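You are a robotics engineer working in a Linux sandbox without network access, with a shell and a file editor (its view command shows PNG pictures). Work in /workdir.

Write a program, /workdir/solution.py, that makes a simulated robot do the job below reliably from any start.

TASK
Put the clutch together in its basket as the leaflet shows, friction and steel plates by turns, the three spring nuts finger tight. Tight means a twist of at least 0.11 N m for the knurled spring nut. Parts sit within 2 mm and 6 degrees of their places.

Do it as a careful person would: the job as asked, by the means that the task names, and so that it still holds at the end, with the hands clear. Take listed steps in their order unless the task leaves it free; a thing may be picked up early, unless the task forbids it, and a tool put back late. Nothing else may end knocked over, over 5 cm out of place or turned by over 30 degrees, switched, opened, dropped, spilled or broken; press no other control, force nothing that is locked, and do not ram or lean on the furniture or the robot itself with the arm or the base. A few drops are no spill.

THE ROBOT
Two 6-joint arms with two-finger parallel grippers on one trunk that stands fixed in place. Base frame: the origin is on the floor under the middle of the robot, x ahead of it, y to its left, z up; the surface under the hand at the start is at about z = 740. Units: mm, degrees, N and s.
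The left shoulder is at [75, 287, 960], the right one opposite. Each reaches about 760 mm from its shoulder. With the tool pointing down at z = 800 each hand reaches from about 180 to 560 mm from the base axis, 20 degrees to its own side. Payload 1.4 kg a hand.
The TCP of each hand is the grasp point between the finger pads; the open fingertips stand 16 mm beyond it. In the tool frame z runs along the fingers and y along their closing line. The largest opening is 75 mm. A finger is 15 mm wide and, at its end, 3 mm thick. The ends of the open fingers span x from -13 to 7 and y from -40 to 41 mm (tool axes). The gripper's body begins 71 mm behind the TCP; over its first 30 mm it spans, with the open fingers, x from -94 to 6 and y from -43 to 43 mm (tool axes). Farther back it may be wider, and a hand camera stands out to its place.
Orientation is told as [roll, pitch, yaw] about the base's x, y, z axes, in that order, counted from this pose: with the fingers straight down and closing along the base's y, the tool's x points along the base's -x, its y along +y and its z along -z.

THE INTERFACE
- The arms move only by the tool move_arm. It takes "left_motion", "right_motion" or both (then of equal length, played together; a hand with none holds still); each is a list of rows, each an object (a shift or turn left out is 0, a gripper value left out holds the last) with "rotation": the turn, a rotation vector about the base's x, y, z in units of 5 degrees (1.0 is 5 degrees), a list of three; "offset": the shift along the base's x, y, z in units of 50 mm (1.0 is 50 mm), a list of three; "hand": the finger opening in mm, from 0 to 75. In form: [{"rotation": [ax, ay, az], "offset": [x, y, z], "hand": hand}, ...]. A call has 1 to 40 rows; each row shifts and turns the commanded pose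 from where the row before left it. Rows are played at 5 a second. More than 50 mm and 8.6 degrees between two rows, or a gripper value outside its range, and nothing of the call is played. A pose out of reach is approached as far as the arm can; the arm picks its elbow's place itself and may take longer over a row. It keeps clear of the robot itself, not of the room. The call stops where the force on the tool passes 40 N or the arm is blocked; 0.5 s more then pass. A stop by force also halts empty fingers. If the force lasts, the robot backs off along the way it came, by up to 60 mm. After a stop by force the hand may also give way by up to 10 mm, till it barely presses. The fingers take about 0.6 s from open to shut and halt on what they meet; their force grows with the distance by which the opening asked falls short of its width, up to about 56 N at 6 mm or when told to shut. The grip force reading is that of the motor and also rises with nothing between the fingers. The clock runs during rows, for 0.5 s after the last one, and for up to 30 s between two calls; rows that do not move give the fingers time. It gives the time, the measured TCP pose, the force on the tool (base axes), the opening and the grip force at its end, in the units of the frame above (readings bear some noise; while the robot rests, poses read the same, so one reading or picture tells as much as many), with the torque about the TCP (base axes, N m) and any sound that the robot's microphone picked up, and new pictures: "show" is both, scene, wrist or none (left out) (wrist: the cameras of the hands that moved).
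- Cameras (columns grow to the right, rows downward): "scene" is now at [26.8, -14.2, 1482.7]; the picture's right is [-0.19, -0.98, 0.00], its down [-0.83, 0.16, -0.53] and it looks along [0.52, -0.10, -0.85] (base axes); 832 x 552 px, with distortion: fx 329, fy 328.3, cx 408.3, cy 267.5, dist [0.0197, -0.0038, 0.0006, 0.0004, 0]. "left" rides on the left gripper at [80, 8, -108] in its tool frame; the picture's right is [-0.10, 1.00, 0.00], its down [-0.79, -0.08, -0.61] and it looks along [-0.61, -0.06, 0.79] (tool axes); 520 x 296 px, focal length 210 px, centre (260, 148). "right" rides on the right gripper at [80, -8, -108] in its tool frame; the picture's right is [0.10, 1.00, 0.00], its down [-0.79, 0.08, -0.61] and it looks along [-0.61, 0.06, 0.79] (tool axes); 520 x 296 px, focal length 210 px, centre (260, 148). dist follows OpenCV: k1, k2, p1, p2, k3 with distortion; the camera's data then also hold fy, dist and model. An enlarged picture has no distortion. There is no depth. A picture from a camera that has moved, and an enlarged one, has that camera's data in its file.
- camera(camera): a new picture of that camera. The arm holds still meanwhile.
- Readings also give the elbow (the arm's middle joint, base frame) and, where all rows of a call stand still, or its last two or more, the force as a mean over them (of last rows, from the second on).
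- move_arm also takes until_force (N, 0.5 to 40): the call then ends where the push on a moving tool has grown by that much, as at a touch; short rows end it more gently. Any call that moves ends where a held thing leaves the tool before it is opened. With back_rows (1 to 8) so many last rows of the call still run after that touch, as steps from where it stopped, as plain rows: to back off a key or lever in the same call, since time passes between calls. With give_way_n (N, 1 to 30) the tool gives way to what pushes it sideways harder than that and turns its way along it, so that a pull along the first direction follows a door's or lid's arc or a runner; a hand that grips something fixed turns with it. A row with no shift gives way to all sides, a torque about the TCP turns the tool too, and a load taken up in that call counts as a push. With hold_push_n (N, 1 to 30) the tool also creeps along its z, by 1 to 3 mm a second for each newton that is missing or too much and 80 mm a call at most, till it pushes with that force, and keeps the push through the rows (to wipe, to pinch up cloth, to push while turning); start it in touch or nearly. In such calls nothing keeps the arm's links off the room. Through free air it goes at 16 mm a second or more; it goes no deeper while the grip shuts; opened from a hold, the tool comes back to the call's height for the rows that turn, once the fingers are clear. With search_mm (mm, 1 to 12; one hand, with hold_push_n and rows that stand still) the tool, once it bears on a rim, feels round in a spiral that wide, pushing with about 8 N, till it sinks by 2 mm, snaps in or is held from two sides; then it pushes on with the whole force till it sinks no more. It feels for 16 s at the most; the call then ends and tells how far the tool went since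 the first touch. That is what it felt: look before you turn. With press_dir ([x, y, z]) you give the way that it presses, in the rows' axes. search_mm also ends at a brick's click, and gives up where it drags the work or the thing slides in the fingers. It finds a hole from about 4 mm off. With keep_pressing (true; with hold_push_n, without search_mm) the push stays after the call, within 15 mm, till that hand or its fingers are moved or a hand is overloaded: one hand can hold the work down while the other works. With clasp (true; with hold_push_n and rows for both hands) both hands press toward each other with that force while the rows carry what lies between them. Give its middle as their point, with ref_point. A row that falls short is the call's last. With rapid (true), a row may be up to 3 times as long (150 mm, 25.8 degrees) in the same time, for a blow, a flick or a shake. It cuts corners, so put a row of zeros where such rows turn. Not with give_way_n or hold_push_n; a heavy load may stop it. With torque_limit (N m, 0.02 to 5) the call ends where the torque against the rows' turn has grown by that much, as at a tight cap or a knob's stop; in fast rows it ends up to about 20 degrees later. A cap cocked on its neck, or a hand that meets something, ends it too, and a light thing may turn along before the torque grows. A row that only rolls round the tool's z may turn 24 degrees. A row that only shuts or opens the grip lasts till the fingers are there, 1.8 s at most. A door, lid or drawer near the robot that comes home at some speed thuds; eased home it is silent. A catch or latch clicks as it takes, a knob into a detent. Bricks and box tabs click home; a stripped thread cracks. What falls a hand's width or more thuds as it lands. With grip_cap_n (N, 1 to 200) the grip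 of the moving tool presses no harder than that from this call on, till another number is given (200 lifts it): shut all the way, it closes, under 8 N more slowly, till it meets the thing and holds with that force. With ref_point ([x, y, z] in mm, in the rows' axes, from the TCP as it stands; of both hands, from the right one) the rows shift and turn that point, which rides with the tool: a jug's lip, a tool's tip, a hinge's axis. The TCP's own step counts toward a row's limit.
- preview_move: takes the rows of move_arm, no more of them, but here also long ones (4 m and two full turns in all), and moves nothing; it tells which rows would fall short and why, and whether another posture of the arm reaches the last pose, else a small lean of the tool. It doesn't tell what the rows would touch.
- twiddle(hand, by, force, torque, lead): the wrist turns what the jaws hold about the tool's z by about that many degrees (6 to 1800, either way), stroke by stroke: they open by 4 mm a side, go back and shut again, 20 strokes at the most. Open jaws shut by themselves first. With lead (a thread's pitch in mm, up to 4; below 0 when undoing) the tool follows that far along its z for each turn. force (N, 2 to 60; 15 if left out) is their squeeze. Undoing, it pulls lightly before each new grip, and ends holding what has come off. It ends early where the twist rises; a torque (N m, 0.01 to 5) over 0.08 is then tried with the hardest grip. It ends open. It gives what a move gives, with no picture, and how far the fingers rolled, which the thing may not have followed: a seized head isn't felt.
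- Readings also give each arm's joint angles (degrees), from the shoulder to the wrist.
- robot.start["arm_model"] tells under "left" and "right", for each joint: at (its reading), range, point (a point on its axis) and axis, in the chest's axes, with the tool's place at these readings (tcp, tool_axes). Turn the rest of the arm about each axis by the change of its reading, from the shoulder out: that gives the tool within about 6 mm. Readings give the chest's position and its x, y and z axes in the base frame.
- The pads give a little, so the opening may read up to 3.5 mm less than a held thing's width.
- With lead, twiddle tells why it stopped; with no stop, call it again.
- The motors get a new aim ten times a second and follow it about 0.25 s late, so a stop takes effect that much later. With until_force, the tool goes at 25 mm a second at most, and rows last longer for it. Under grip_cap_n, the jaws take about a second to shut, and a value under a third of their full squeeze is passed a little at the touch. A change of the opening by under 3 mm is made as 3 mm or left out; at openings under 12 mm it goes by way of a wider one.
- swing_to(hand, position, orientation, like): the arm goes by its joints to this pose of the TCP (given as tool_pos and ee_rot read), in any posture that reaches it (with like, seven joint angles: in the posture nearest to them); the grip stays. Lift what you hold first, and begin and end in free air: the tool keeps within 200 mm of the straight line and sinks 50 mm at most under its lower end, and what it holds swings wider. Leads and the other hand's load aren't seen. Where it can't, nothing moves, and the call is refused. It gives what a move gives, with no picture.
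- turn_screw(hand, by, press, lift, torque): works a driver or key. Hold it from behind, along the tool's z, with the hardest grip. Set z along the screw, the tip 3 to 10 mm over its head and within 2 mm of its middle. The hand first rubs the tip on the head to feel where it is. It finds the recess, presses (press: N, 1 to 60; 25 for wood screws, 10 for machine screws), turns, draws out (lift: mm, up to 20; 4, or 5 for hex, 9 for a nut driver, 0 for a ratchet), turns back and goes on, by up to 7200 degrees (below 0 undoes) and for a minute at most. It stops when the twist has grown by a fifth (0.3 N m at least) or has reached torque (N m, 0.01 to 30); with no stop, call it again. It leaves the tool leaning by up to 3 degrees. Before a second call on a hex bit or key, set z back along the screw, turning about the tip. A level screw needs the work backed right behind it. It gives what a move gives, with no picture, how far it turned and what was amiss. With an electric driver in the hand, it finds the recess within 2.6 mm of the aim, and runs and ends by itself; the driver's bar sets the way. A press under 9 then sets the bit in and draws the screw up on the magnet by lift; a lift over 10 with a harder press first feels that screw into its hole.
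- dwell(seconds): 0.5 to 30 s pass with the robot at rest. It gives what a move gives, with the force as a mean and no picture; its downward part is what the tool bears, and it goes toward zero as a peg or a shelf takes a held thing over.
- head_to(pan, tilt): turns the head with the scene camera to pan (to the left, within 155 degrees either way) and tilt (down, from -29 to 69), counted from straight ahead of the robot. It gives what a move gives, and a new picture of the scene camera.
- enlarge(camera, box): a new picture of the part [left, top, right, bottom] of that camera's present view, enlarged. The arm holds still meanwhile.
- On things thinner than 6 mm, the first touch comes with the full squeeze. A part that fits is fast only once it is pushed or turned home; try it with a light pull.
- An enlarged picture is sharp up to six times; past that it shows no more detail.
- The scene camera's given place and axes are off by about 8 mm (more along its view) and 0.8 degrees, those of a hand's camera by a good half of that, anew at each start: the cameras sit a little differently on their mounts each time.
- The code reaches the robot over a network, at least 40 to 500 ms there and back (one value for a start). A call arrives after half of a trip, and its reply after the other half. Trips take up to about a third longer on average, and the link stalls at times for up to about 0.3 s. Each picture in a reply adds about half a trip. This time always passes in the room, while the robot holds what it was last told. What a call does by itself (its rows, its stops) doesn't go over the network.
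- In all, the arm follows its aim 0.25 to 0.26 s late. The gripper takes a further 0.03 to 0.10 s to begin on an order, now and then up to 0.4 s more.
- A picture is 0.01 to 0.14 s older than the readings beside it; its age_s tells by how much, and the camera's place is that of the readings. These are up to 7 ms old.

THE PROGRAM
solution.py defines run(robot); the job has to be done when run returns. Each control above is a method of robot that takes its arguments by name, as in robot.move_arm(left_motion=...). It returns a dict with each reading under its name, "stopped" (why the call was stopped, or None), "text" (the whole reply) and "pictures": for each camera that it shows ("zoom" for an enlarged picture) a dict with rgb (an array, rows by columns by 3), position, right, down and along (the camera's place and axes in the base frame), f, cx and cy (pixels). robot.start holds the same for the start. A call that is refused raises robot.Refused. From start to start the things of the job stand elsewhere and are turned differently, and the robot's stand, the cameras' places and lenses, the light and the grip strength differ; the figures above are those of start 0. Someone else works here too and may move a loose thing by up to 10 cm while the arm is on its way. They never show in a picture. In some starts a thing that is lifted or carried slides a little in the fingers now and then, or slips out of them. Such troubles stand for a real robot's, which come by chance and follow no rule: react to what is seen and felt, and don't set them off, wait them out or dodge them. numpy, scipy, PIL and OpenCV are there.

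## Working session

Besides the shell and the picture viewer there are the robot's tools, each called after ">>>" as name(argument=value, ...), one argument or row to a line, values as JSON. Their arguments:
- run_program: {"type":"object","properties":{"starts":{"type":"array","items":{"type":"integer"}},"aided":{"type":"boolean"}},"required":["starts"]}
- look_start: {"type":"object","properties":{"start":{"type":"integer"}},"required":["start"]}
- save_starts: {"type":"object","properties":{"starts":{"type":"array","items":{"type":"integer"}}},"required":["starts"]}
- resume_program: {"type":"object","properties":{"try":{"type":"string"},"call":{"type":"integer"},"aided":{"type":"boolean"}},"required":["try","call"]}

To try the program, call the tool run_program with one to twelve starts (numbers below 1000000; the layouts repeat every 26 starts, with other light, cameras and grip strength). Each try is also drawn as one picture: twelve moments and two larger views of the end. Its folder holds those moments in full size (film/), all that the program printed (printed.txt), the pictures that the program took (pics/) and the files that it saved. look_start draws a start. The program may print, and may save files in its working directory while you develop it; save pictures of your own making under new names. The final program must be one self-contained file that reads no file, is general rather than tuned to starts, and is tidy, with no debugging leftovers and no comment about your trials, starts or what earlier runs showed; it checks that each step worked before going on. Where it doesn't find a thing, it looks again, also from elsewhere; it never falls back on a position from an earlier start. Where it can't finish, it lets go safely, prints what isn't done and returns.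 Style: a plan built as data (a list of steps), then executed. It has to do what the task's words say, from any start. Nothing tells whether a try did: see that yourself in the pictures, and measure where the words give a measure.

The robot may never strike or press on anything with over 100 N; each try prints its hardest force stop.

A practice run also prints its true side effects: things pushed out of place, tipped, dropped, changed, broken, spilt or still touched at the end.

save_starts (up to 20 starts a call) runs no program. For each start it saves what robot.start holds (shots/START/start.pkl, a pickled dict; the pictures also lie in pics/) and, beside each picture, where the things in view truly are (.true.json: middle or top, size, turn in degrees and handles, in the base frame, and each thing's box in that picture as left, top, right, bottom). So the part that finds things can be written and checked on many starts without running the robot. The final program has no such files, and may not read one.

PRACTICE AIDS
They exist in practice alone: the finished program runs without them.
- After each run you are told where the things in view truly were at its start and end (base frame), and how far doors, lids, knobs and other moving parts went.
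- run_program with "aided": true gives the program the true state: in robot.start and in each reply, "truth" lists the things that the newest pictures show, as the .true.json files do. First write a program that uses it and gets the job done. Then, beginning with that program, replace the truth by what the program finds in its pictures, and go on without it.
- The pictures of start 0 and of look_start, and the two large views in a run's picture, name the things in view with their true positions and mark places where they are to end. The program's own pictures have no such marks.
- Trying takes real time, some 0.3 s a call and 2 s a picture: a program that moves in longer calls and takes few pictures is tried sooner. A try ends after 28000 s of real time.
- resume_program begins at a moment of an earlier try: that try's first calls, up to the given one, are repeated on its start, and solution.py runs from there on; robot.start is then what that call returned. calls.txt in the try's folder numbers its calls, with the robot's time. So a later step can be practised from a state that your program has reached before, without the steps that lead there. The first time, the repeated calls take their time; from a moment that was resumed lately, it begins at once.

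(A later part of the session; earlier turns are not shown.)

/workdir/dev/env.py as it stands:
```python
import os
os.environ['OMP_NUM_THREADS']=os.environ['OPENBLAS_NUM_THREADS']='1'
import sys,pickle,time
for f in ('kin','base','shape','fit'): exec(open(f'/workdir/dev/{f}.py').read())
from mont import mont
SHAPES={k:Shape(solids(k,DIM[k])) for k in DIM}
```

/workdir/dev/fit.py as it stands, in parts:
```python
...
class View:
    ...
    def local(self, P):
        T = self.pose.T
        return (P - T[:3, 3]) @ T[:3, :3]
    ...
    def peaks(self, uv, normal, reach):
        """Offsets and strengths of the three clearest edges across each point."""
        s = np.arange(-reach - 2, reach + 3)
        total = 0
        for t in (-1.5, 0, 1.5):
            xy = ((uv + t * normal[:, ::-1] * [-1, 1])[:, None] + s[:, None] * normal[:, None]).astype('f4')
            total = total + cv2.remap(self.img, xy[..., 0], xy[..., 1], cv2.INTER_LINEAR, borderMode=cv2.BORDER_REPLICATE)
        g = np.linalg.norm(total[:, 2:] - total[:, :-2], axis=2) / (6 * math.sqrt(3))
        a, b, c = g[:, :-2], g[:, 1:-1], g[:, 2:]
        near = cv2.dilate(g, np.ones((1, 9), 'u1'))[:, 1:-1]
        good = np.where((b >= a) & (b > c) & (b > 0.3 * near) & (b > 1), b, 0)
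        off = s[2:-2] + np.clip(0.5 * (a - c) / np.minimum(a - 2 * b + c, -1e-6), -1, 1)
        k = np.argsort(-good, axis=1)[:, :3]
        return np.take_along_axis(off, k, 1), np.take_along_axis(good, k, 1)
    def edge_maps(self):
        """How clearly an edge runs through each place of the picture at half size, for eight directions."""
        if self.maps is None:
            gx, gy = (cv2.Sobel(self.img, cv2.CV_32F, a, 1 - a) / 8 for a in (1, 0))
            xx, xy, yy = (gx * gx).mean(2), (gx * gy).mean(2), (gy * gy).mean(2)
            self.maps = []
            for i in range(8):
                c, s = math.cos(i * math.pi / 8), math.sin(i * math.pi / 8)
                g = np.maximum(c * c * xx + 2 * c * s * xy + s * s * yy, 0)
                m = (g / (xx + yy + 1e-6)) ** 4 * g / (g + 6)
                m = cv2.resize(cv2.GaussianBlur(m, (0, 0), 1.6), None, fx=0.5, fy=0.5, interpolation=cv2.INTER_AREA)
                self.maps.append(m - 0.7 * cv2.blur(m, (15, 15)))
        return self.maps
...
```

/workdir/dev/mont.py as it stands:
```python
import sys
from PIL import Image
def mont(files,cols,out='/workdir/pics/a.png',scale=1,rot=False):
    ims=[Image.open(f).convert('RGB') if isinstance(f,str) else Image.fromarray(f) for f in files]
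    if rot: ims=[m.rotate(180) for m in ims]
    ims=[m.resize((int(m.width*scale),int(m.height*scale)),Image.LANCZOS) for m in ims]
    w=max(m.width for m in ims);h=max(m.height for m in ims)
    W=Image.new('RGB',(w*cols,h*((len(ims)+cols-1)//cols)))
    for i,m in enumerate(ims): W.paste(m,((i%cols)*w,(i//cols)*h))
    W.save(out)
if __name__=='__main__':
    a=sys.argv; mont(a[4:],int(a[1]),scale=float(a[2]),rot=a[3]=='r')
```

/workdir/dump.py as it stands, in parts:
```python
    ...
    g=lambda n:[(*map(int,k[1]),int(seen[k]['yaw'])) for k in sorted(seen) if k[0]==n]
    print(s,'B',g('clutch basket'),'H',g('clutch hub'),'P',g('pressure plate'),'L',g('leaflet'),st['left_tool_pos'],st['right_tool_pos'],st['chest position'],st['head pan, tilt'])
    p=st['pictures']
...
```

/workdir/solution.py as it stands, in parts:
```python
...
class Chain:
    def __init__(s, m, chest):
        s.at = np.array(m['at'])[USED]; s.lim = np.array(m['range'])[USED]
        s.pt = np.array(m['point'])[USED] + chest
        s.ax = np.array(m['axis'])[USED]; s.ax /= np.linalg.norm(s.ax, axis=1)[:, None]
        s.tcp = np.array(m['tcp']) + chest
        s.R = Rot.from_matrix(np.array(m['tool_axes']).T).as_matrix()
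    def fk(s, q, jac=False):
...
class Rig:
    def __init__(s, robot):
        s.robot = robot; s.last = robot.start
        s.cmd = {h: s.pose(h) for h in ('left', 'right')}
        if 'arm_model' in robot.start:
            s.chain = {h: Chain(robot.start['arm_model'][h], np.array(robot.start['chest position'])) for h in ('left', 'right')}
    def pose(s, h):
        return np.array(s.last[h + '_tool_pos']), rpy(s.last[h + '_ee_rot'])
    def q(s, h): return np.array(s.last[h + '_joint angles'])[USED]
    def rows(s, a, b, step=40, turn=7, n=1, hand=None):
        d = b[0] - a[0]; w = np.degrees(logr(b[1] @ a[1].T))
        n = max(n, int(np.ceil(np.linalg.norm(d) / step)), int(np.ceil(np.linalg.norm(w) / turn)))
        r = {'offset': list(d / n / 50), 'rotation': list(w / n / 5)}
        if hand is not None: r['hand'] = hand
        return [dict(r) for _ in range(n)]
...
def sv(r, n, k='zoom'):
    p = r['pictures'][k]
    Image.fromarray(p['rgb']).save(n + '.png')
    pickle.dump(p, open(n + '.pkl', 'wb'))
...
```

View /workdir/pics/a.png

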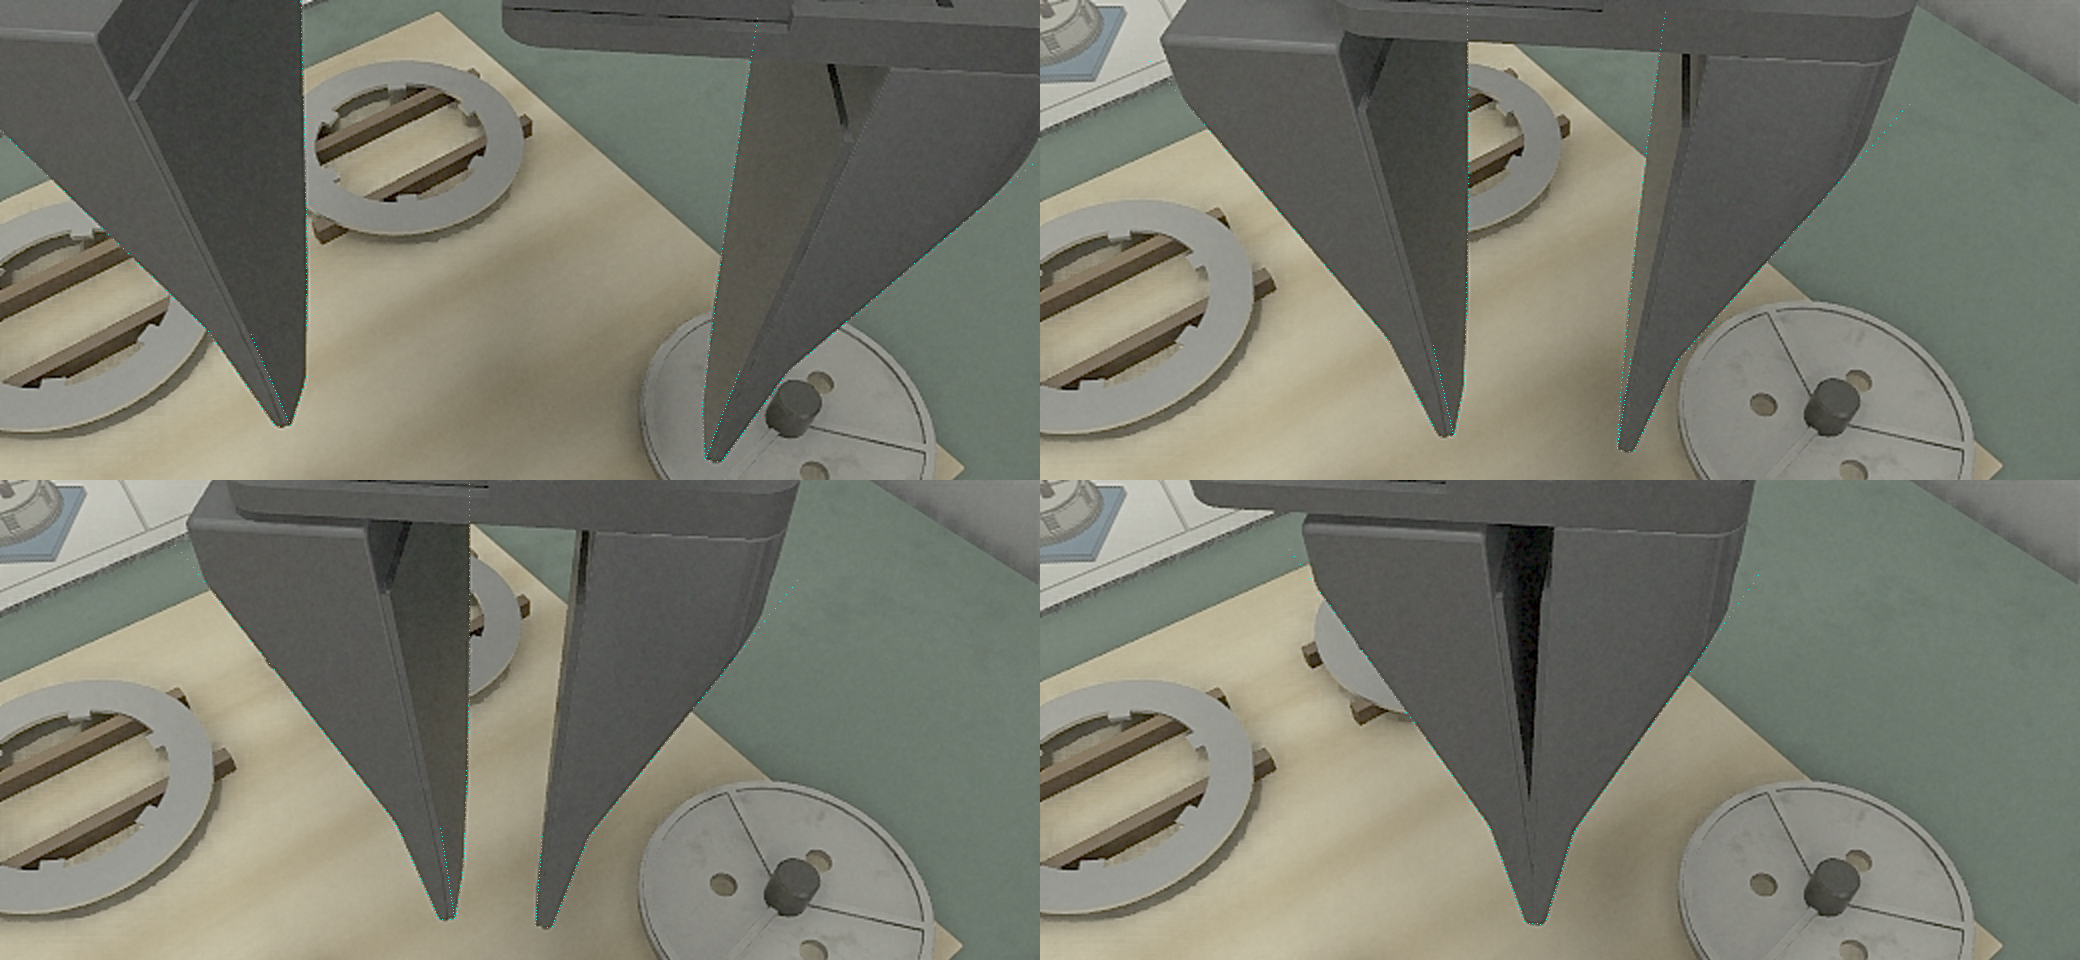

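```bash
mkdir -p /workdir/src && cd /workdir/src && cat > a_geometry.py <<'E'
"""Puts the clutch together: hub, friction and steel plates by turns, pressure plate, springs, nuts.

Outlines of the parts are fitted to the pictures. Each fit feeds one joint estimate of where the parts lie and of how
the arms and cameras differ from their readings, and the hands are steered by that estimate.
Lengths are in mm and angles in degrees. A frame is a 4 x 4 matrix; a motion is six numbers, a shift and a turn.
"""
import itertools
import math

import cv2
import numpy as np
from numpy.linalg import inv, norm

DEG = math.pi / 180
UP = np.array([0.0, 0.0, 1.0])


# ---------------------------------------------------------------------------------------------------------- geometry

def unit(v):
    return v / (norm(v, axis=-1, keepdims=True) + 1e-12)


def wrap(angle, period=360.0):
    return (angle + period / 2) % period - period / 2


def polar(r, angle, z=0.0):
    return np.array([r * math.cos(angle * DEG), r * math.sin(angle * DEG), z])


def bearing(v):
    return math.atan2(v[1], v[0]) / DEG


def rotation(turn):
    return cv2.Rodrigues(np.asarray(turn, float) * DEG)[0]


def frame(place=(0, 0, 0), axes=np.eye(3)):
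    T = np.eye(4)
    T[:3, :3], T[:3, 3] = axes, place
    return T


def upright(place=(0, 0, 0), yaw=0.0):
    return frame(place, rotation(UP * yaw))


def put(T, points):
    return np.asarray(points, float) @ T[:3, :3].T + T[:3, 3]


def moved(T, motion):
    return frame(T[:3, 3] + motion[:3], rotation(motion[3:]) @ T[:3, :3])


def raised(T, height):
    return frame(T[:3, 3] + UP * height, T[:3, :3])


def gap(A, B):
    """The motion that takes frame A to frame B."""
    return np.r_[B[:3, 3] - A[:3, 3], cv2.Rodrigues(B[:3, :3] @ A[:3, :3].T)[0].ravel() / DEG]


def lean(T):
    return math.acos(np.clip(T[2, 2], -1, 1)) / DEG


def yaw_of(T):
    return bearing([T[0, 0] + T[1, 1], T[1, 0] - T[0, 1]])


def carried(rates, lever):
    """From the rates of motion of a frame, those of a point that rides on it at this lever."""
    return np.vstack([rates[:3] + np.cross(rates[3:].T, lever).T * DEG, rates[3:]])


def turned(axes, rates):
    return np.vstack([axes @ rates[:3], axes @ rates[3:]])


def tool_axes(heading, tilt, roll=0.0):
    """The tool's axes when it leans out by tilt toward heading."""
    return rotation(UP * heading) @ rotation([0, -tilt, 0]) @ rotation([roll, 0, 0]) @ np.diag([-1.0, 1, -1])


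def tool_angles(axes):
    R = axes @ np.diag([-1.0, 1, -1])
    return [bearing([R[2, 2], R[2, 1]]), -math.asin(R[2, 0]) / DEG, bearing(R[:, 0])]

E
cat > b_shapes.py <<'E'

# ------------------------------------------------------------------------------------------------------------ shapes

class Round:
    """An upright cylinder; with cut, a round hole."""

    def __init__(self, r, z0, z1, at=(0, 0, 0), cut=False):
        self.r, self.z0, self.z1, self.at, self.cut = r, z0, z1, np.array(at, float), cut

    def covers(self, x, y):
        return (x - self.at[0]) ** 2 + (y - self.at[1]) ** 2 < self.r ** 2

    def edges(self):
        n = int(20 + 3.2 * self.r)
        a = (np.arange(n) + 0.37) * 2 * math.pi / n
        out, along = np.c_[np.cos(a), np.sin(a), 0 * a], np.c_[-np.sin(a), np.cos(a), 0 * a]
        return [(self.at + self.r * out + z * UP, along) for z in (self.z0, self.z1)]


class Bar:
    """A box that runs outward at an angle; with cut, a slot."""

    def __init__(self, angle, r0, r1, width, z0, z1, cut=False):
        self.u, self.v = polar(1, angle), polar(1, angle + 90)
        self.r0, self.r1, self.half, self.z0, self.z1, self.cut = r0, r1, width / 2, z0, z1, cut

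    def covers(self, x, y):
        u, v = x * self.u[0] + y * self.u[1], x * self.v[0] + y * self.v[1]
        return (u > self.r0) & (u < self.r1) & (np.abs(v) < self.half)

    def edges(self):
        c = [r * self.u + s * self.half * self.v for r, s in ((self.r0, -1), (self.r1, -1), (self.r1, 1), (self.r0, 1))]
        level = [line(c[i] + z * UP, c[i - 1] + z * UP) for i in range(4) for z in (self.z0, self.z1)]
        return level + [line(p + self.z0 * UP, p + self.z1 * UP) for p in c]


def line(a, b):
    """Points along a straight edge, with its direction at each."""
    n = int(1 + norm(b - a) / (1.2 if norm(b - a) < 30 else 2.5))
    return a + np.outer((np.arange(n) + 0.5) / n, b - a), np.tile(unit(b - a), (n, 1))


def jambs(angle, r, width, z0, z1):
    """The two upright edges where a slot cuts a round wall."""
    feet = [polar(math.sqrt(r * r - width * width / 4), angle) + polar(s * width / 2, angle + 90) for s in (-1, 1)]
    return [line(p + z0 * UP, p + z1 * UP) for p in feet]


class Shape:
    """A part built of solids and cuts, standing on z = 0: its edges, and what it hides."""
    CELL = 0.25

    def __init__(self, solids, more_edges=()):
        self.solids = solids
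        points, along = (np.vstack(a) for a in zip(*[e for s in solids for e in s.edges()], *more_edges))
        across = unit(np.cross(along, np.where(np.abs(along[:, 2:]) > 0.5, [1.0, 0, 0], UP)))
        a = (np.arange(12)[:, None] + 0.5) * math.pi / 6
        around = across[:, None] * np.cos(a) + np.cross(along, across)[:, None] * np.sin(a)
        full = self.inside(points[:, None] + 0.2 * around)
        real = np.isin(full.sum(1), (2, 3, 4, 8, 9, 10))
        self.edges = points[real], along[real], unit((around * ~full[..., None]).sum(1))[real]
        self.size = np.abs(points[real, :2]).max() + 1
        self.height = points[real, 2].max()
        grid = np.arange(-self.size, self.size, self.CELL) + self.CELL / 2
        x, y = np.meshgrid(grid, grid, indexing='ij')
        self.low, self.high = np.full(x.shape, 1e3, 'f4'), np.full(x.shape, -1e3, 'f4')
        for s in solids:
            m = s.covers(x, y)
            if s.cut:
                self.high[m] = np.minimum(self.high[m], s.z0)
            else:
                self.high[m], self.low[m] = np.maximum(self.high[m], s.z1), np.minimum(self.low[m], s.z0)

    def inside(self, points):
        full = np.zeros(points.shape[:-1], bool)
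        for s in self.solids:
            m = s.covers(points[..., 0], points[..., 1]) & (points[..., 2] > s.z0) & (points[..., 2] < s.z1)
            full = full & ~m if s.cut else full | m
        return full

    def outline(self, eye):
        """Edge points with their directions and open sides, the flanks of round pieces as seen from eye included."""
        points, outward = [np.zeros((0, 3))], [np.zeros((0, 3))]
        for s in self.solids:
            if isinstance(s, Round) and not s.cut and s.z1 - s.z0 > 2.5:
                d = (eye - s.at)[:2]
                for side in (-1, 1):
                    out = polar(1, bearing(d) + side * math.acos(min(1, s.r / norm(d))) / DEG)
                    points.append(line(s.at + s.r * out + s.z0 * UP, s.at + s.r * out + s.z1 * UP)[0])
                    outward.append(0 * points[-1] + out)
        points, outward = np.vstack(points), np.vstack(outward)
        real = self.inside(points - 0.2 * outward) & ~self.inside(points + 0.2 * outward)
        return [np.vstack([a, b[real]]) for a, b in zip(self.edges, (points, 0 * points + UP, outward))]

    def hides(self, points, eye):
        """Which of the points the shape hides from eye, both in its own frame."""
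        box = [-self.size, -self.size, -0.1], [self.size, self.size, self.height]
        hidden, k, (x, y, z) = march(points, eye, box, 0.9)
        i, j = (np.clip(((c + self.size) / self.CELL).astype(int), 0, len(self.low) - 1) for c in (x, y))
        hidden[k] = ((z > self.low[i, j]) & (z < self.high[i, j])).any(1)
        return hidden


def march(points, eye, box, step):
    """Samples the rays from the points to eye inside a box: a cleared flag per ray, those that enter, the samples."""
    way = unit(eye - points) + 1e-9
    a, b = (box[0] - points) / way, (box[1] - points) / way
    t0, t1 = np.maximum(np.minimum(a, b).max(1), 0.3), np.minimum(np.maximum(a, b).min(1), norm(eye - points, axis=1))
    k = np.flatnonzero(t1 > t0)
    t = np.minimum(t0[k, None] + np.arange(0, (t1 - t0)[k].max(initial=step), step), t1[k, None]).astype('f4')
    return np.zeros(len(points), bool), k, [points[k, c, None].astype('f4') + t * way[k, c, None].astype('f4') for c in range(3)]


class Fingers:
    """The two fingers in the tool frame, given by sections from the root to the tip."""
    Z, FRONT, BACK, INNER, OUTER = (-59, -11, 16), 7.0, (-74.7, -28.2, -5.1), (4.5, 0.6, 0.0), (27.3, 7.65, 2.9)

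    def __init__(self):
        self.width = 75.0

    def corner(self, z, side, back, outer):
        x = np.interp(z, self.Z, self.BACK) if back else self.FRONT
        return np.array([x, side * (self.width / 2 + np.interp(z, self.Z, self.OUTER if outer else self.INNER)), z])

    def outline(self, eye):
        edges = []
        for side in (-1, 1):
            edges.append(line(self.corner(16, side, False, False), self.corner(16, side, False, True)))
            for z0, z1 in ((16, -11), (-11, -35)):
                edges.append(line(self.corner(z0, side, False, True), self.corner(z1, side, False, True)))
                edges.append(line(*[self.corner(z, side, side * eye[1] < self.width / 2, False) for z in (z0, z1)]))
        points, along = (np.vstack(a) for a in zip(*edges))
        return points, along, 0 * points

    def inside(self, x, y, z, margin):
        y = np.abs(y) - self.width / 2
        finger = ((x > np.interp(z, self.Z, self.BACK) - margin) & (z < 16 + margin)
                  & (y > np.interp(z, self.Z, self.INNER) - margin) & (y < np.interp(z, self.Z, self.OUTER) + margin))
        return (x < self.FRONT + margin) & (finger | (z < self.Z[0]))

    def hides(self, points, eye):
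        hidden, k, samples = march(points, eye, ([-95, -66, -150], [8, 66, 17]), 1.5)
        hidden[k] = self.inside(*samples, 0.7).any(1)
        return hidden


SIX, THREE = range(30, 390, 60), (0, 120, 240)
STUD_CIRCLE = 22.5

SHAPES = {
    'basket': Shape(
        [Round(60.15, 36, 59.1), Round(55, 36, 59.1, cut=True)]
        + [Bar(a, 50, 65, w, z0, z1, cut=True) for a in SIX for w, z0, z1 in ((13.2, 36, 57.2), (15.4, 57.2, 59.1))]
        + [Bar(0, -68, 68, 136, 0, 11.4), Round(68, 22, 28), Round(60.1, 32.4, 36), Round(7, 36, 50.4), Round(5.4, 50.4, 52)]
        + [Bar(a + 60, 5, 9.8, 4.1, 36, 47.1) for a in THREE],
        [e for a in SIX for r in (55, 60.15) for e in jambs(a, r, 13.2, 36, 57.2)]),
    'hub': Shape(
        [Round(37, 4, 17), Round(36.05, 17, 18.25), Round(29.45, 4, 18.25, cut=True)]
        + [Bar(a, 33.05, 40, w, z0, z1, cut=True) for a in SIX for w, z0, z1 in ((9.1, 4, 17), (10.8, 17, 18.25))]
        + [Round(53, 0, 4), Round(14, 4, 11), Round(7.4, 0, 11, cut=True)]
        + [Bar(a + 60, 5, 10.25, 4.8, 0, 11, cut=True) for a in THREE]
        + [Round(r, z0, z1, polar(STUD_CIRCLE, a)) for a in THREE for r, z0, z1 in ((4.5, 4, 38.3), (2.9, 38.3, 50.3))],
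        [e for a in SIX for e in jambs(a, 37, 9.1, 4, 17)]),
    'friction plate': Shape([Round(54, 0, 3.2), Round(41.5, 0, 3.2, cut=True)] + [Bar(a, 50, 59.9, 12.1, 0.6, 2.5) for a in SIX]),
    'steel plate': Shape([Round(54, 0, 1.9), Round(37.75, 0, 1.9, cut=True)] + [Bar(a, 33.75, 40, 8.15, 0, 1.9) for a in SIX]),
    'pressure plate': Shape(
        [Round(53.5, 0, 4.1), Round(52.3, 4.1, 6.2), Round(49.1, 4.1, 6.2, cut=True), Round(7.95, 4.1, 19.2)]
        + [Round(5.05, 0, 4.1, polar(STUD_CIRCLE, a), cut=True) for a in THREE] + [Bar(a + 60, 5, 51, 3, 4.1, 6.15) for a in THREE]),
    'spring': Shape([Round(7.5, 0, 20), Round(5.3, 0, 20, cut=True)]),
    'nut': Shape([Round(9, 0, 13), Round(3.5, 0, 13, cut=True)]),
}

E
cat > c_belief.py <<'E'

# ---------------------------------------------------------------------------------------------------- joint estimate

class Belief:
    """The joint uncertainty of all links, kept by a Kalman filter."""

    def __init__(self):
        self.cov, self.links = np.zeros((0, 0)), []

    def admit(self, link, size):
        self.links.append(link)
        self.cov = np.pad(self.cov, (0, size))
        return slice(len(self.cov) - size, len(self.cov))

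    def learn(self, camera, sightings):
        """Takes in sightings: (link, its frame in the camera's, the information and the pull of the picture on it)."""
        links, frames, informations, pulls = zip(*sightings)
        H = np.zeros((6 * len(links),) * 2)
        for i, information in enumerate(informations):
            H[6 * i:6 * i + 6, 6 * i:6 * i + 6] = information
        done = np.zeros(len(self.cov))
        for _ in range(3):
            now, rates = zip(*[link.seen_from(camera) for link in links])
            J = np.vstack(rates)
            off = np.concatenate([gap(a, b) for a, b in zip(frames, now)]) - J @ done
            gain = self.cov @ J.T @ inv(np.eye(len(H)) + H @ J @ self.cov @ J.T)
            step = gain @ (np.concatenate(pulls) - H @ off) - done
            for link in self.links:
                link.absorb(step[link.at])
            done += step
        self.cov = self.cov - gain @ H @ J @ self.cov
        self.cov = (self.cov + self.cov.T) / 2


class Link:
    """A frame that rides on a parent, at a place known up to sigma along and about its own axes."""

    def __init__(self, belief, parent, local, sigma, shape=None):
        self.belief, self.shape = belief, shape
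        self.at = belief.admit(self, len(sigma))
        self.hang(parent, local, sigma)

    def hang(self, parent, local, sigma):
        self.parent, self.local = parent, local
        self.loosen(sigma, keep=0.0)

    def loosen(self, sigma, keep=1.0):
        cov = self.belief.cov
        cov[self.at] *= keep
        cov[:, self.at] *= keep
        cov[self.at, self.at] += np.diag(np.square(sigma))

    def absorb(self, step):
        self.local = self.local @ moved(np.eye(4), step)

    def own_rates(self):
        return turned(self.local[:3, :3], np.eye(6))

    @property
    def T(self):
        return self.local if self.parent is None else self.parent.T @ self.local

    @property
    def place(self):
        return self.T[:3, 3]

    def state(self):
        """The frame, and its rates of motion with each unknown."""
        T, rates = self.parent.state() if self.parent else (np.eye(4), np.zeros((6, len(self.belief.cov))))
        rates = carried(rates, T[:3, :3] @ self.local[:3, 3])
        rates[:, self.at] = turned(T[:3, :3], self.own_rates())
        return T @ self.local, rates

    def seen_from(self, other):
        (A, a), (B, b) = other.state(), self.state()
        return inv(A) @ B, turned(A[:3, :3].T, b - carried(a, B[:3, 3] - A[:3, 3]))

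    def doubt(self, other):
        """How far the place relative to another link may be off, as a standard deviation."""
        J = self.seen_from(other)[1][:3]
        return math.sqrt(np.linalg.eigvalsh(J @ self.belief.cov @ J.T)[-1])

E
cat > d_vision.py <<'E'

# ------------------------------------------------------------------------------------------------------------ vision

def told_frame(picture):
    u, _, v = np.linalg.svd(np.c_[picture['right'], picture['down'], picture['along']])
    return frame(picture['position'], u @ v)


class View:
    """A picture without distortion, and the edges in it."""

    def __init__(self, picture, camera):
        self.rgb, self.camera = picture['rgb'], camera
        self.image = cv2.GaussianBlur(np.sqrt(self.rgb.astype('f4') + 8) * 16, (0, 0), 0.9)
        self.f = np.array([picture['f'], picture.get('fy', picture['f'])])
        self.centre = np.array([picture['cx'], picture['cy']]) - 0.5
        self.maps = []

    def pixel(self, points):
        """Where points given in the camera's frame are shown."""
        return self.centre + self.f * points[..., :2] / np.maximum(points[..., 2:], 1)

    def within(self, uv, margin):
        return ((uv > margin) & (uv < np.array(self.image.shape[1::-1]) - 1 - margin)).all(-1)

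    def peaks(self, uv, normal, reach):
        """Offsets and strengths of the three clearest edges across each point."""
        s = np.arange(-reach - 2, reach + 3)
        total = 0
        for t in (-1.5, 0, 1.5):
            xy = ((uv + t * normal[:, ::-1] * [-1, 1])[:, None] + s[:, None] * normal[:, None]).astype('f4')
            total = total + cv2.remap(self.image, xy[..., 0], xy[..., 1], cv2.INTER_LINEAR, borderMode=cv2.BORDER_REPLICATE)
        slope = norm(total[:, 2:] - total[:, :-2], axis=2) / (6 * math.sqrt(3))
        a, b, c = slope[:, :-2], slope[:, 1:-1], slope[:, 2:]
        nearby = cv2.dilate(slope, np.ones((1, 9), 'u1'))[:, 1:-1]
        strength = np.where((b >= a) & (b > c) & (b > 0.3 * nearby) & (b > 1), b, 0)
        offset = s[2:-2] + np.clip(0.5 * (a - c) / np.minimum(a - 2 * b + c, -1e-6), -1, 1)
        k = np.argsort(-strength, axis=1)[:, :3]
        return np.take_along_axis(offset, k, 1), np.take_along_axis(strength, k, 1)

    def edge_maps(self):
        """How clearly an edge runs through each place of the picture at half size, for eight directions."""
        if not self.maps:
            gx, gy = (cv2.Sobel(self.image, cv2.CV_32F, a, 1 - a) / 8 for a in (1, 0))
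            xx, xy, yy = (gx * gx).mean(2), (gx * gy).mean(2), (gy * gy).mean(2)
            for i in range(8):
                c, s = math.cos(i * math.pi / 8), math.sin(i * math.pi / 8)
                g = np.maximum(c * c * xx + 2 * c * s * xy + s * s * yy, 0)
                m = cv2.GaussianBlur((g / (xx + yy + 1e-6)) ** 4 * g / (g + 6), (0, 0), 1.6)
                m = cv2.resize(m, None, fx=0.5, fy=0.5, interpolation=cv2.INTER_AREA)
                self.maps.append(m - 0.7 * cv2.blur(m, (15, 15)))
        return self.maps

    def slide(self, uv, normal, reach):
        """The mean edge score of these points for each shift within reach, and the shifts."""
        r = int(reach / 2) + 1
        way = np.round(np.arctan2(normal[:, 1], normal[:, 0]) / math.pi * 8).astype(int) % 8
        score = np.zeros((2 * r + 1, 2 * r + 1), 'f4')
        inside = self.within(uv, 0)
        for i, m in enumerate(self.edge_maps()):
            m = cv2.copyMakeBorder(m, r, r + 1, r, r + 1, cv2.BORDER_CONSTANT, value=0)
            for u, v in np.round(uv[(way == i) & inside] / 2 - 0.25).astype(int):
                score += m[v:v + 2 * r + 1, u:u + 2 * r + 1]
        steps = 2.0 * np.arange(-r, r + 1)
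        return score / max(inside.sum(), 0.7 * len(uv), 1), np.stack(np.meshgrid(steps, steps), -1)


class Fit:
    """Lays the outlines of some bodies onto a view. They move with z, which the belief holds to be standard normal."""
    FLOOR = np.diag([0.06, 0.06, 0.25, 0.15, 0.15, 0.15]) ** 2

    def __init__(self, view, bodies, screens=()):
        self.view, self.count = view, len(bodies)
        self.links = list(bodies) + [s for s in screens if s not in bodies]
        self.start, rates = zip(*[link.seen_from(view.camera) for link in self.links])
        cov = np.vstack(rates) @ view.camera.belief.cov @ np.vstack(rates[:self.count]).T
        spread, ways = np.linalg.eigh(cov[:6 * self.count])
        self.basis = (cov @ ways[:, spread > 1e-5] / np.sqrt(spread[spread > 1e-5])).reshape(len(self.links), 6, -1)
        self.z = np.zeros(self.basis.shape[2])
        self.seen, self.score = {}, 0.0

    def frame(self, i):
        return moved(self.start[i], self.basis[i] @ self.z)

    def select(self, most):
        """Picks about so many edge points of each body that nothing hides."""
        frames = [self.frame(i) for i in range(len(self.links))]
        backs = [inv(T) for T in frames]
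        self.seen = {}
        for i, body in enumerate(self.links[:self.count]):
            points, along, outward = body.shape.outline(backs[i][:3, 3])
            probes = put(frames[i], points + 0.35 * outward)
            k = np.flatnonzero(self.view.within(self.view.pixel(probes), 3) & (probes[:, 2] > 30))
            k = k[::1 + len(k) // (2 * most)]
            for link, back in zip(self.links, backs):
                if link is not body or outward.any():
                    k = k[~link.shape.hides(put(back, probes[k]), back[:3, 3])]
            if len(k) >= 12:
                self.seen[i] = points[k], along[k]

    def project(self, i):
        """The edge points of a body in the camera's frame and in the picture, and their normals there."""
        T = self.frame(i)
        points = put(T, self.seen[i][0])
        uv = self.view.pixel(points)
        along = self.view.pixel(points + 0.1 * self.seen[i][1] @ T[:3, :3].T) - uv
        return points, uv, unit(along[:, ::-1] * [1, -1])

    def rates(self, i, points, normal):
        """How many pixels the points go along normal as the body moves."""
        n = normal * self.view.f / points[:, 2:]
        pull = np.c_[n, -(n * points[:, :2]).sum(1) / points[:, 2]]
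        return np.c_[pull, np.cross(points - self.frame(i)[:3, 3], pull) * DEG]

    def match(self, i, sigma):
        """The information and the pull that the edges within about sigma pixels give, and how well each point matches."""
        points, uv, normal = self.project(i)
        offset, strength = self.view.peaks(uv, normal, int(2 * sigma + 2))
        weight = strength / (strength + 3) * np.exp(-offset ** 2 / (2 * sigma ** 2))
        best = np.arange(len(weight)), weight.argmax(1)
        J = self.rates(i, points, normal)
        weighted = J.T * weight[best] * 4 / (2 + sigma) ** 2
        return weighted @ J, weighted @ offset[best], weight[best]

    def refine(self, sigmas):
        for sigma in sigmas:
            H, g = np.eye(len(self.z)), -self.z
            for i in self.seen:
                information, pull, _ = self.match(i, sigma)
                H, g = H + self.basis[i].T @ information @ self.basis[i], g + self.basis[i].T @ pull
            self.z = self.z + np.linalg.solve(H, g)

    def rate(self):
        matches = {self.links[i]: self.match(i, 0.9)[2] for i in self.seen}
        self.scores = {body: float(m.mean()) for body, m in matches.items()}
        self.score = float(np.concatenate(list(matches.values())).mean()) if matches else 0.0
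        return self.score

    def guesses(self, tries):
        """Random draws of z, each slid to where its outline meets most edges; the best first."""
        rng, found = np.random.default_rng(0), []
        for attempt in range(tries):
            fresh = attempt <= tries / 2
            around = 0 * self.z if fresh else max(found, key=lambda f: f[0])[1]
            points = {i: self.project(i)[0] for i in self.seen}
            drift = np.array([np.vstack([self.rates(i, p, np.tile(axis, (len(p), 1))) @ self.basis[i]
                                         for i, p in points.items()]).mean(0) for axis in np.eye(2)])
            spread = drift @ drift.T + 4 * np.eye(2)
            follow = drift.T @ inv(spread)
            z = rng.normal(size=len(self.z)) * (0 if attempt == 0 else 1.1 if fresh else 0.5)
            self.z = z = around + z - follow @ drift @ z
            uv, normal = (np.vstack(a) for a in zip(*[self.project(i)[1:] for i in self.seen]))
            thin = 1 + len(uv) // 350
            reach = min(130, 3.3 * math.sqrt(spread.diagonal().max())) if fresh else 12
            score, shift = self.view.slide(uv[::thin], normal[::thin], reach)
            whole = shift + drift @ z
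            score = score * (1 - 0.012 * ((whole @ inv(spread)) * whole).sum(-1))
            k = np.unravel_index(score.argmax(), score.shape)
            found.append((float(score[k]), z + follow @ shift[k]))
        return [z for _, z in sorted(found, key=lambda f: -f[0])]

    def search(self):
        """Finds the best z and returns its score, from 0 to 1. The less is known, the more guesses are tried."""
        self.select(250)
        if not self.seen:
            return self.rate()
        play = max(norm(self.rates(i, *self.project(i)[::2]) @ self.basis[i], axis=1).mean() for i in self.seen)
        starts = [self.z] + (self.guesses(int(np.clip(2 * play, 6, 40)))[:1 if play < 4 else 3] if play > 1.5 else [])
        results = []
        for self.z in starts:
            self.select(300)
            self.refine((3, 3, 2, 2) if play > 3 else (2, 1.5))
            if play > 3:
                self.select(300)
            self.refine((1.5, 1.2, 1))
            results.append((self.rate() - 0.001 * self.z @ self.z, self.z, self.seen))
        _, self.z, self.seen = max(results, key=lambda r: r[0])
        return self.rate()

    def commit(self):
        """Hands what the picture tells to the belief."""
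        sightings = []
        for i in self.seen:
            information, pull, _ = self.match(i, 1.0)
            soften = inv(np.eye(6) + information @ self.FLOOR)
            sightings.append((self.links[i], self.frame(i), soften @ information, soften @ pull))
        self.view.camera.belief.learn(self.view.camera, sightings)

E
cat > e_arm.py <<'E'

# -------------------------------------------------------------------------------------------------------------- arms

class Chain:
    """The six moving joints of an arm, as its model tells them."""
    USED = [0, 1, 3, 4, 5, 6]

    def __init__(self, model, chest):
        self.at, self.range = np.array(model['at'])[self.USED], np.array(model['range'], float)[self.USED]
        self.points = put(chest, np.array(model['point'])[self.USED])
        self.axes = unit(np.array(model['axis'])[self.USED]) @ chest[:3, :3].T
        u, _, v = np.linalg.svd(np.array(model['tool_axes']).T)
        self.tool = chest @ frame(model['tcp'], u @ v)
        self.range[2, 0] = 6.0

    def forward(self, q):
        """The tool's frame and its rates of motion with each joint."""
        R, t, points, axes = np.eye(3), np.zeros(3), [], []
        for point, axis, angle in zip(self.points, self.axes, q - self.at):
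            points.append(R @ point + t)
            axes.append(R @ axis)
            R = R @ rotation(axis * angle)
            t = points[-1] - R @ point
        T = frame(t, R) @ self.tool
        return T, np.vstack([np.cross(axes, T[:3, 3] - points).T * DEG, np.transpose(axes)])

    def inverse(self, goal, q):
        """The joint angles nearest to reaching goal, and what is missing."""
        weight = np.array([1, 1, 1, 3.5, 3.5, 3.5])
        for _ in range(25):
            T, J = self.forward(q)
            miss, J = gap(T, goal) * weight, J * weight[:, None]
            step = np.linalg.solve(J.T @ J + 0.003 * np.eye(6), J.T @ miss)
            q, before = np.clip(q + step * min(1, 30 / (np.abs(step).max() + 1e-9)), *self.range.T), q
            if np.abs(q - before).max() < 0.003:
                break
        return q, norm(miss)


class Joints(Link):
    """Where the joints truly bring the tool: each has an offset, sags under its load and lags by its play."""
    SIGMA = [3.0] * 6 + [0, 0.5, 0.5, 0.5, 0.3, 0] + [0.06] * 6

    def __init__(self, belief, base, chain):
        super().__init__(belief, base, np.eye(4), self.SIGMA)
        self.chain, self.origin = chain, inv(base.local)
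        self.errors = np.r_[np.zeros(12), -0.16, 0, 0, 0, -0.08, -0.08]
        self.q, self.side = chain.at, np.zeros(6)

    def side_at(self, q):
        """Against which side of its play each joint lies after going to q, from -1 to 1."""
        return np.clip(self.side + (q - self.q) / 0.18, -1, 1)

    def effects(self, q, side):
        T, J = self.chain.forward(q)
        load = carried(J, T[:3, :3] @ [-44, 0, -130])[2] / 5
        return np.hstack([np.eye(6), np.diag(load), np.diag(side)])

    def follow(self, q):
        self.side, self.q = self.side_at(q), q
        self.absorb(0)

    def absorb(self, step):
        self.errors = self.errors + step
        effects = self.effects(self.q, self.side)
        T, J = self.chain.forward(self.q + effects @ self.errors)
        self.local, self.rates = self.origin @ T, J @ effects

    def own_rates(self):
        return self.rates


class Arm:
    """One arm, steered joint by joint so that the friction of each can be made up for."""
    SCATTER = np.array([0.14, 0.25, 0.25, 0.25, 0.15, 0.15])
    UNMODELLED = np.array([0.6, 0.6, 0.6, 0.2, 0.2, 0.2])

    def __init__(self, robot, belief, side):
        self.robot, self.side, self.reading = robot, side, robot.start
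        chest = frame(robot.start['chest position'], np.transpose(robot.start['chest axes']))
        self.chain = Chain(robot.start['arm_model'][side], chest)
        self.foot = self.chain.points[0]
        self.base = Link(belief, None, frame(self.foot), [12, 12, 12, 1, 1, 1])
        self.joints = Joints(belief, self.base, self.chain)
        self.hand = Link(belief, self.joints, np.eye(4), self.UNMODELLED, Fingers())
        self.lens = robot.start['pictures'][side]
        self.camera = Link(belief, self.hand, inv(self.told()) @ told_frame(self.lens), [4.5] * 3 + [0.5] * 3)
        self.friction, self.bias = np.array([0.2, 1.15, 0.42, 0.7, 0.55, 0.55]), np.array([0, 0, 0.1, 0.3, 0, 0])
        self.command, self.held = self.told(), None
        self.read(robot.start)

    def told(self):
        roll, pitch, yaw = self.reading[self.side + '_ee_rot']
        return frame(self.reading[self.side + '_tool_pos'], tool_axes(yaw, -pitch, roll))

    @property
    def q(self):
        return self.joints.q

    @property
    def width(self):
        return self.hand.shape.width

    def read(self, reading):
        self.reading = reading
        q = self.chain.inverse(self.told(), np.array(reading[self.side + '_joint angles'])[Chain.USED])[0]
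        keep = math.exp(-norm(q - self.q) / 25) if norm(q - self.q) > 0.02 else 1.0
        self.joints.follow(q)
        self.hand.local = moved(np.eye(4), keep * gap(np.eye(4), self.hand.local))
        self.hand.loosen(math.sqrt(1 - keep ** 2) * (self.UNMODELLED + 0.3), keep)
        self.hand.shape.width = reading[self.side + '_width']

    def solve(self, goal, near=None):
        """The joint readings at which the hand is at goal, and what is missing."""
        seed = self.q if near is None else near
        q, miss = self.chain.inverse(inv(self.base.T @ self.joints.origin) @ goal @ inv(self.hand.local), seed)
        rough = q - self.joints.effects(q, self.joints.side) @ self.joints.errors
        return q - self.joints.effects(rough, self.joints.side_at(rough)) @ self.joints.errors, miss

    def play(self, commands, width=None, **options):
        """Sends the joints through these angles, one row each where the limits allow."""
        rows = []
        for q in commands:
            T = self.chain.forward(q)[0]
            motion, self.command = gap(self.command, T), T
            n = int(1 + max(norm(motion[:3]) / 48, norm(motion[3:]) / 8.4))
            rows += [{'offset': list(motion[:3] / 50 / n), 'rotation': list(motion[3:] / 5 / n)}] * n
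        self.send(rows if width is None else [dict(row, hand=float(width)) for row in rows], **options)

    def send(self, rows, **options):
        for i in range(0, len(rows), 40):
            self.read(self.robot.move_arm(**{self.side + '_motion': rows[i:i + 40]}, **options))
            if self.reading['stopped']:
                self.command = self.told()
                break

    def drive(self, path, width=None, free=True):
        """Takes the joints along a path, leading each by its friction. In free air that lead is learnt anew."""
        commands, before, way = [], self.q, np.zeros(6)
        for q in path:
            way = np.where(np.abs(q - before) > 0.005, np.sign(q - before), way)
            way = way * (np.abs(np.array(path) - self.q).max(0) > 0.03)
            commands.append(q + self.bias + self.friction * way)
            before = q
        self.play(commands, width)
        if free and not self.reading['stopped']:
            short = np.clip(path[-1] - self.q, -0.8, 0.8) * np.abs(way)
            self.bias += 0.35 * short
            self.friction = np.clip(self.friction + 0.1 * short * way, 0.1, 2.0)

    def glide(self, *goals, pace=25.0, width=None, free=True):
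        """Moves the hand along straight lines through the goals, by pace mm a row."""
        path, here = [self.q], self.hand.T
        for goal in goals:
            motion = gap(here, goal)
            n = int(1 + max(norm(motion[:3]), 4 * norm(motion[3:])) / pace)
            for i in range(n):
                path.append(self.solve(moved(here, motion * (i + 1) / n), path[-1])[0])
            here = goal
        self.drive(path[1:], width, free)

    def travel(self, goal, height, width=None):
        """Moves the hand to goal by an arc at a safe height."""
        ends = [raised(T, max(0.0, height - T[2, 3])) for T in (self.hand.T, goal)]
        corners = [self.q] + [self.solve(T)[0] for T in ends + [goal]]
        path = []
        for a, b in zip(corners, corners[1:]):
            motion = gap(self.chain.forward(a)[0], self.chain.forward(b)[0])
            n = int(1 + max(norm(motion[:3]) / 28, norm(motion[3:]) / 6))
            path += [a + (b - a) * (i + 1) / n for i in range(n)]
        self.drive(path, width)

    def trim(self, now, goal, tolerance):
        """Moves a frame that rides on the hand toward goal, by those joints that promise to leave the least miss."""
        T, J = self.chain.forward(self.q + self.joints.errors[:6])
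        J = carried(J, now[:3, 3] - self.hand.place) / np.array(tolerance)[:, None]
        miss, options = gap(now, goal) / tolerance, []
        for chosen in list(itertools.product((0, 1), repeat=6))[1:]:
            A = J * chosen
            step = np.linalg.solve(A.T @ A + 0.02 * np.eye(6), A.T @ miss)
            options.append((norm(miss - A @ step) ** 2 + norm(A * self.SCATTER) ** 2, step))
        step = min(options, key=lambda o: o[0])[1]
        play = -self.joints.errors[12:] * (np.sign(step) - self.joints.side) * (step != 0)
        self.drive([self.q + step + play])

    def grip(self, width, force=200):
        self.send([{'hand': float(width)}] * 2, grip_cap_n=force)

E
cd /workdir && cat > dev/mk.sh <<'E'
#!/bin/bash
# mk.sh extra.py ... : builds solution.py from src modules plus extra files
cd /workdir; cat src/[a-z]_*.py "$@" > solution.py; python -m py_compile solution.py
E
chmod +x dev/mk.sh
cat > dev/gear.py <<'E'
exec(open('/workdir/dev/env.py').read())
for n in ('z_basket0','z_basket1','z_basket2'):
    p=pickle.load(open(f'/workdir/runs/005_start4/{n}.pkl','rb'));print(p['f'],p['position'])
mont([(255*(pickle.load(open(f'/workdir/runs/005_start4/{n}.pkl','rb'))['rgb']/255.)**.55).astype('u1') for n in ('z_basket1','z_basket2','zz_basket0','zz_hub0')],2,scale=1.7,rot=True)
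E
cd dev; python gear.py
```

```text
530.3 [ 446.2 -148.4  994.3]
619.4 [ 359.  -145.6  917.9]
633.2 [ 376.4 -254.8  864.7]
```

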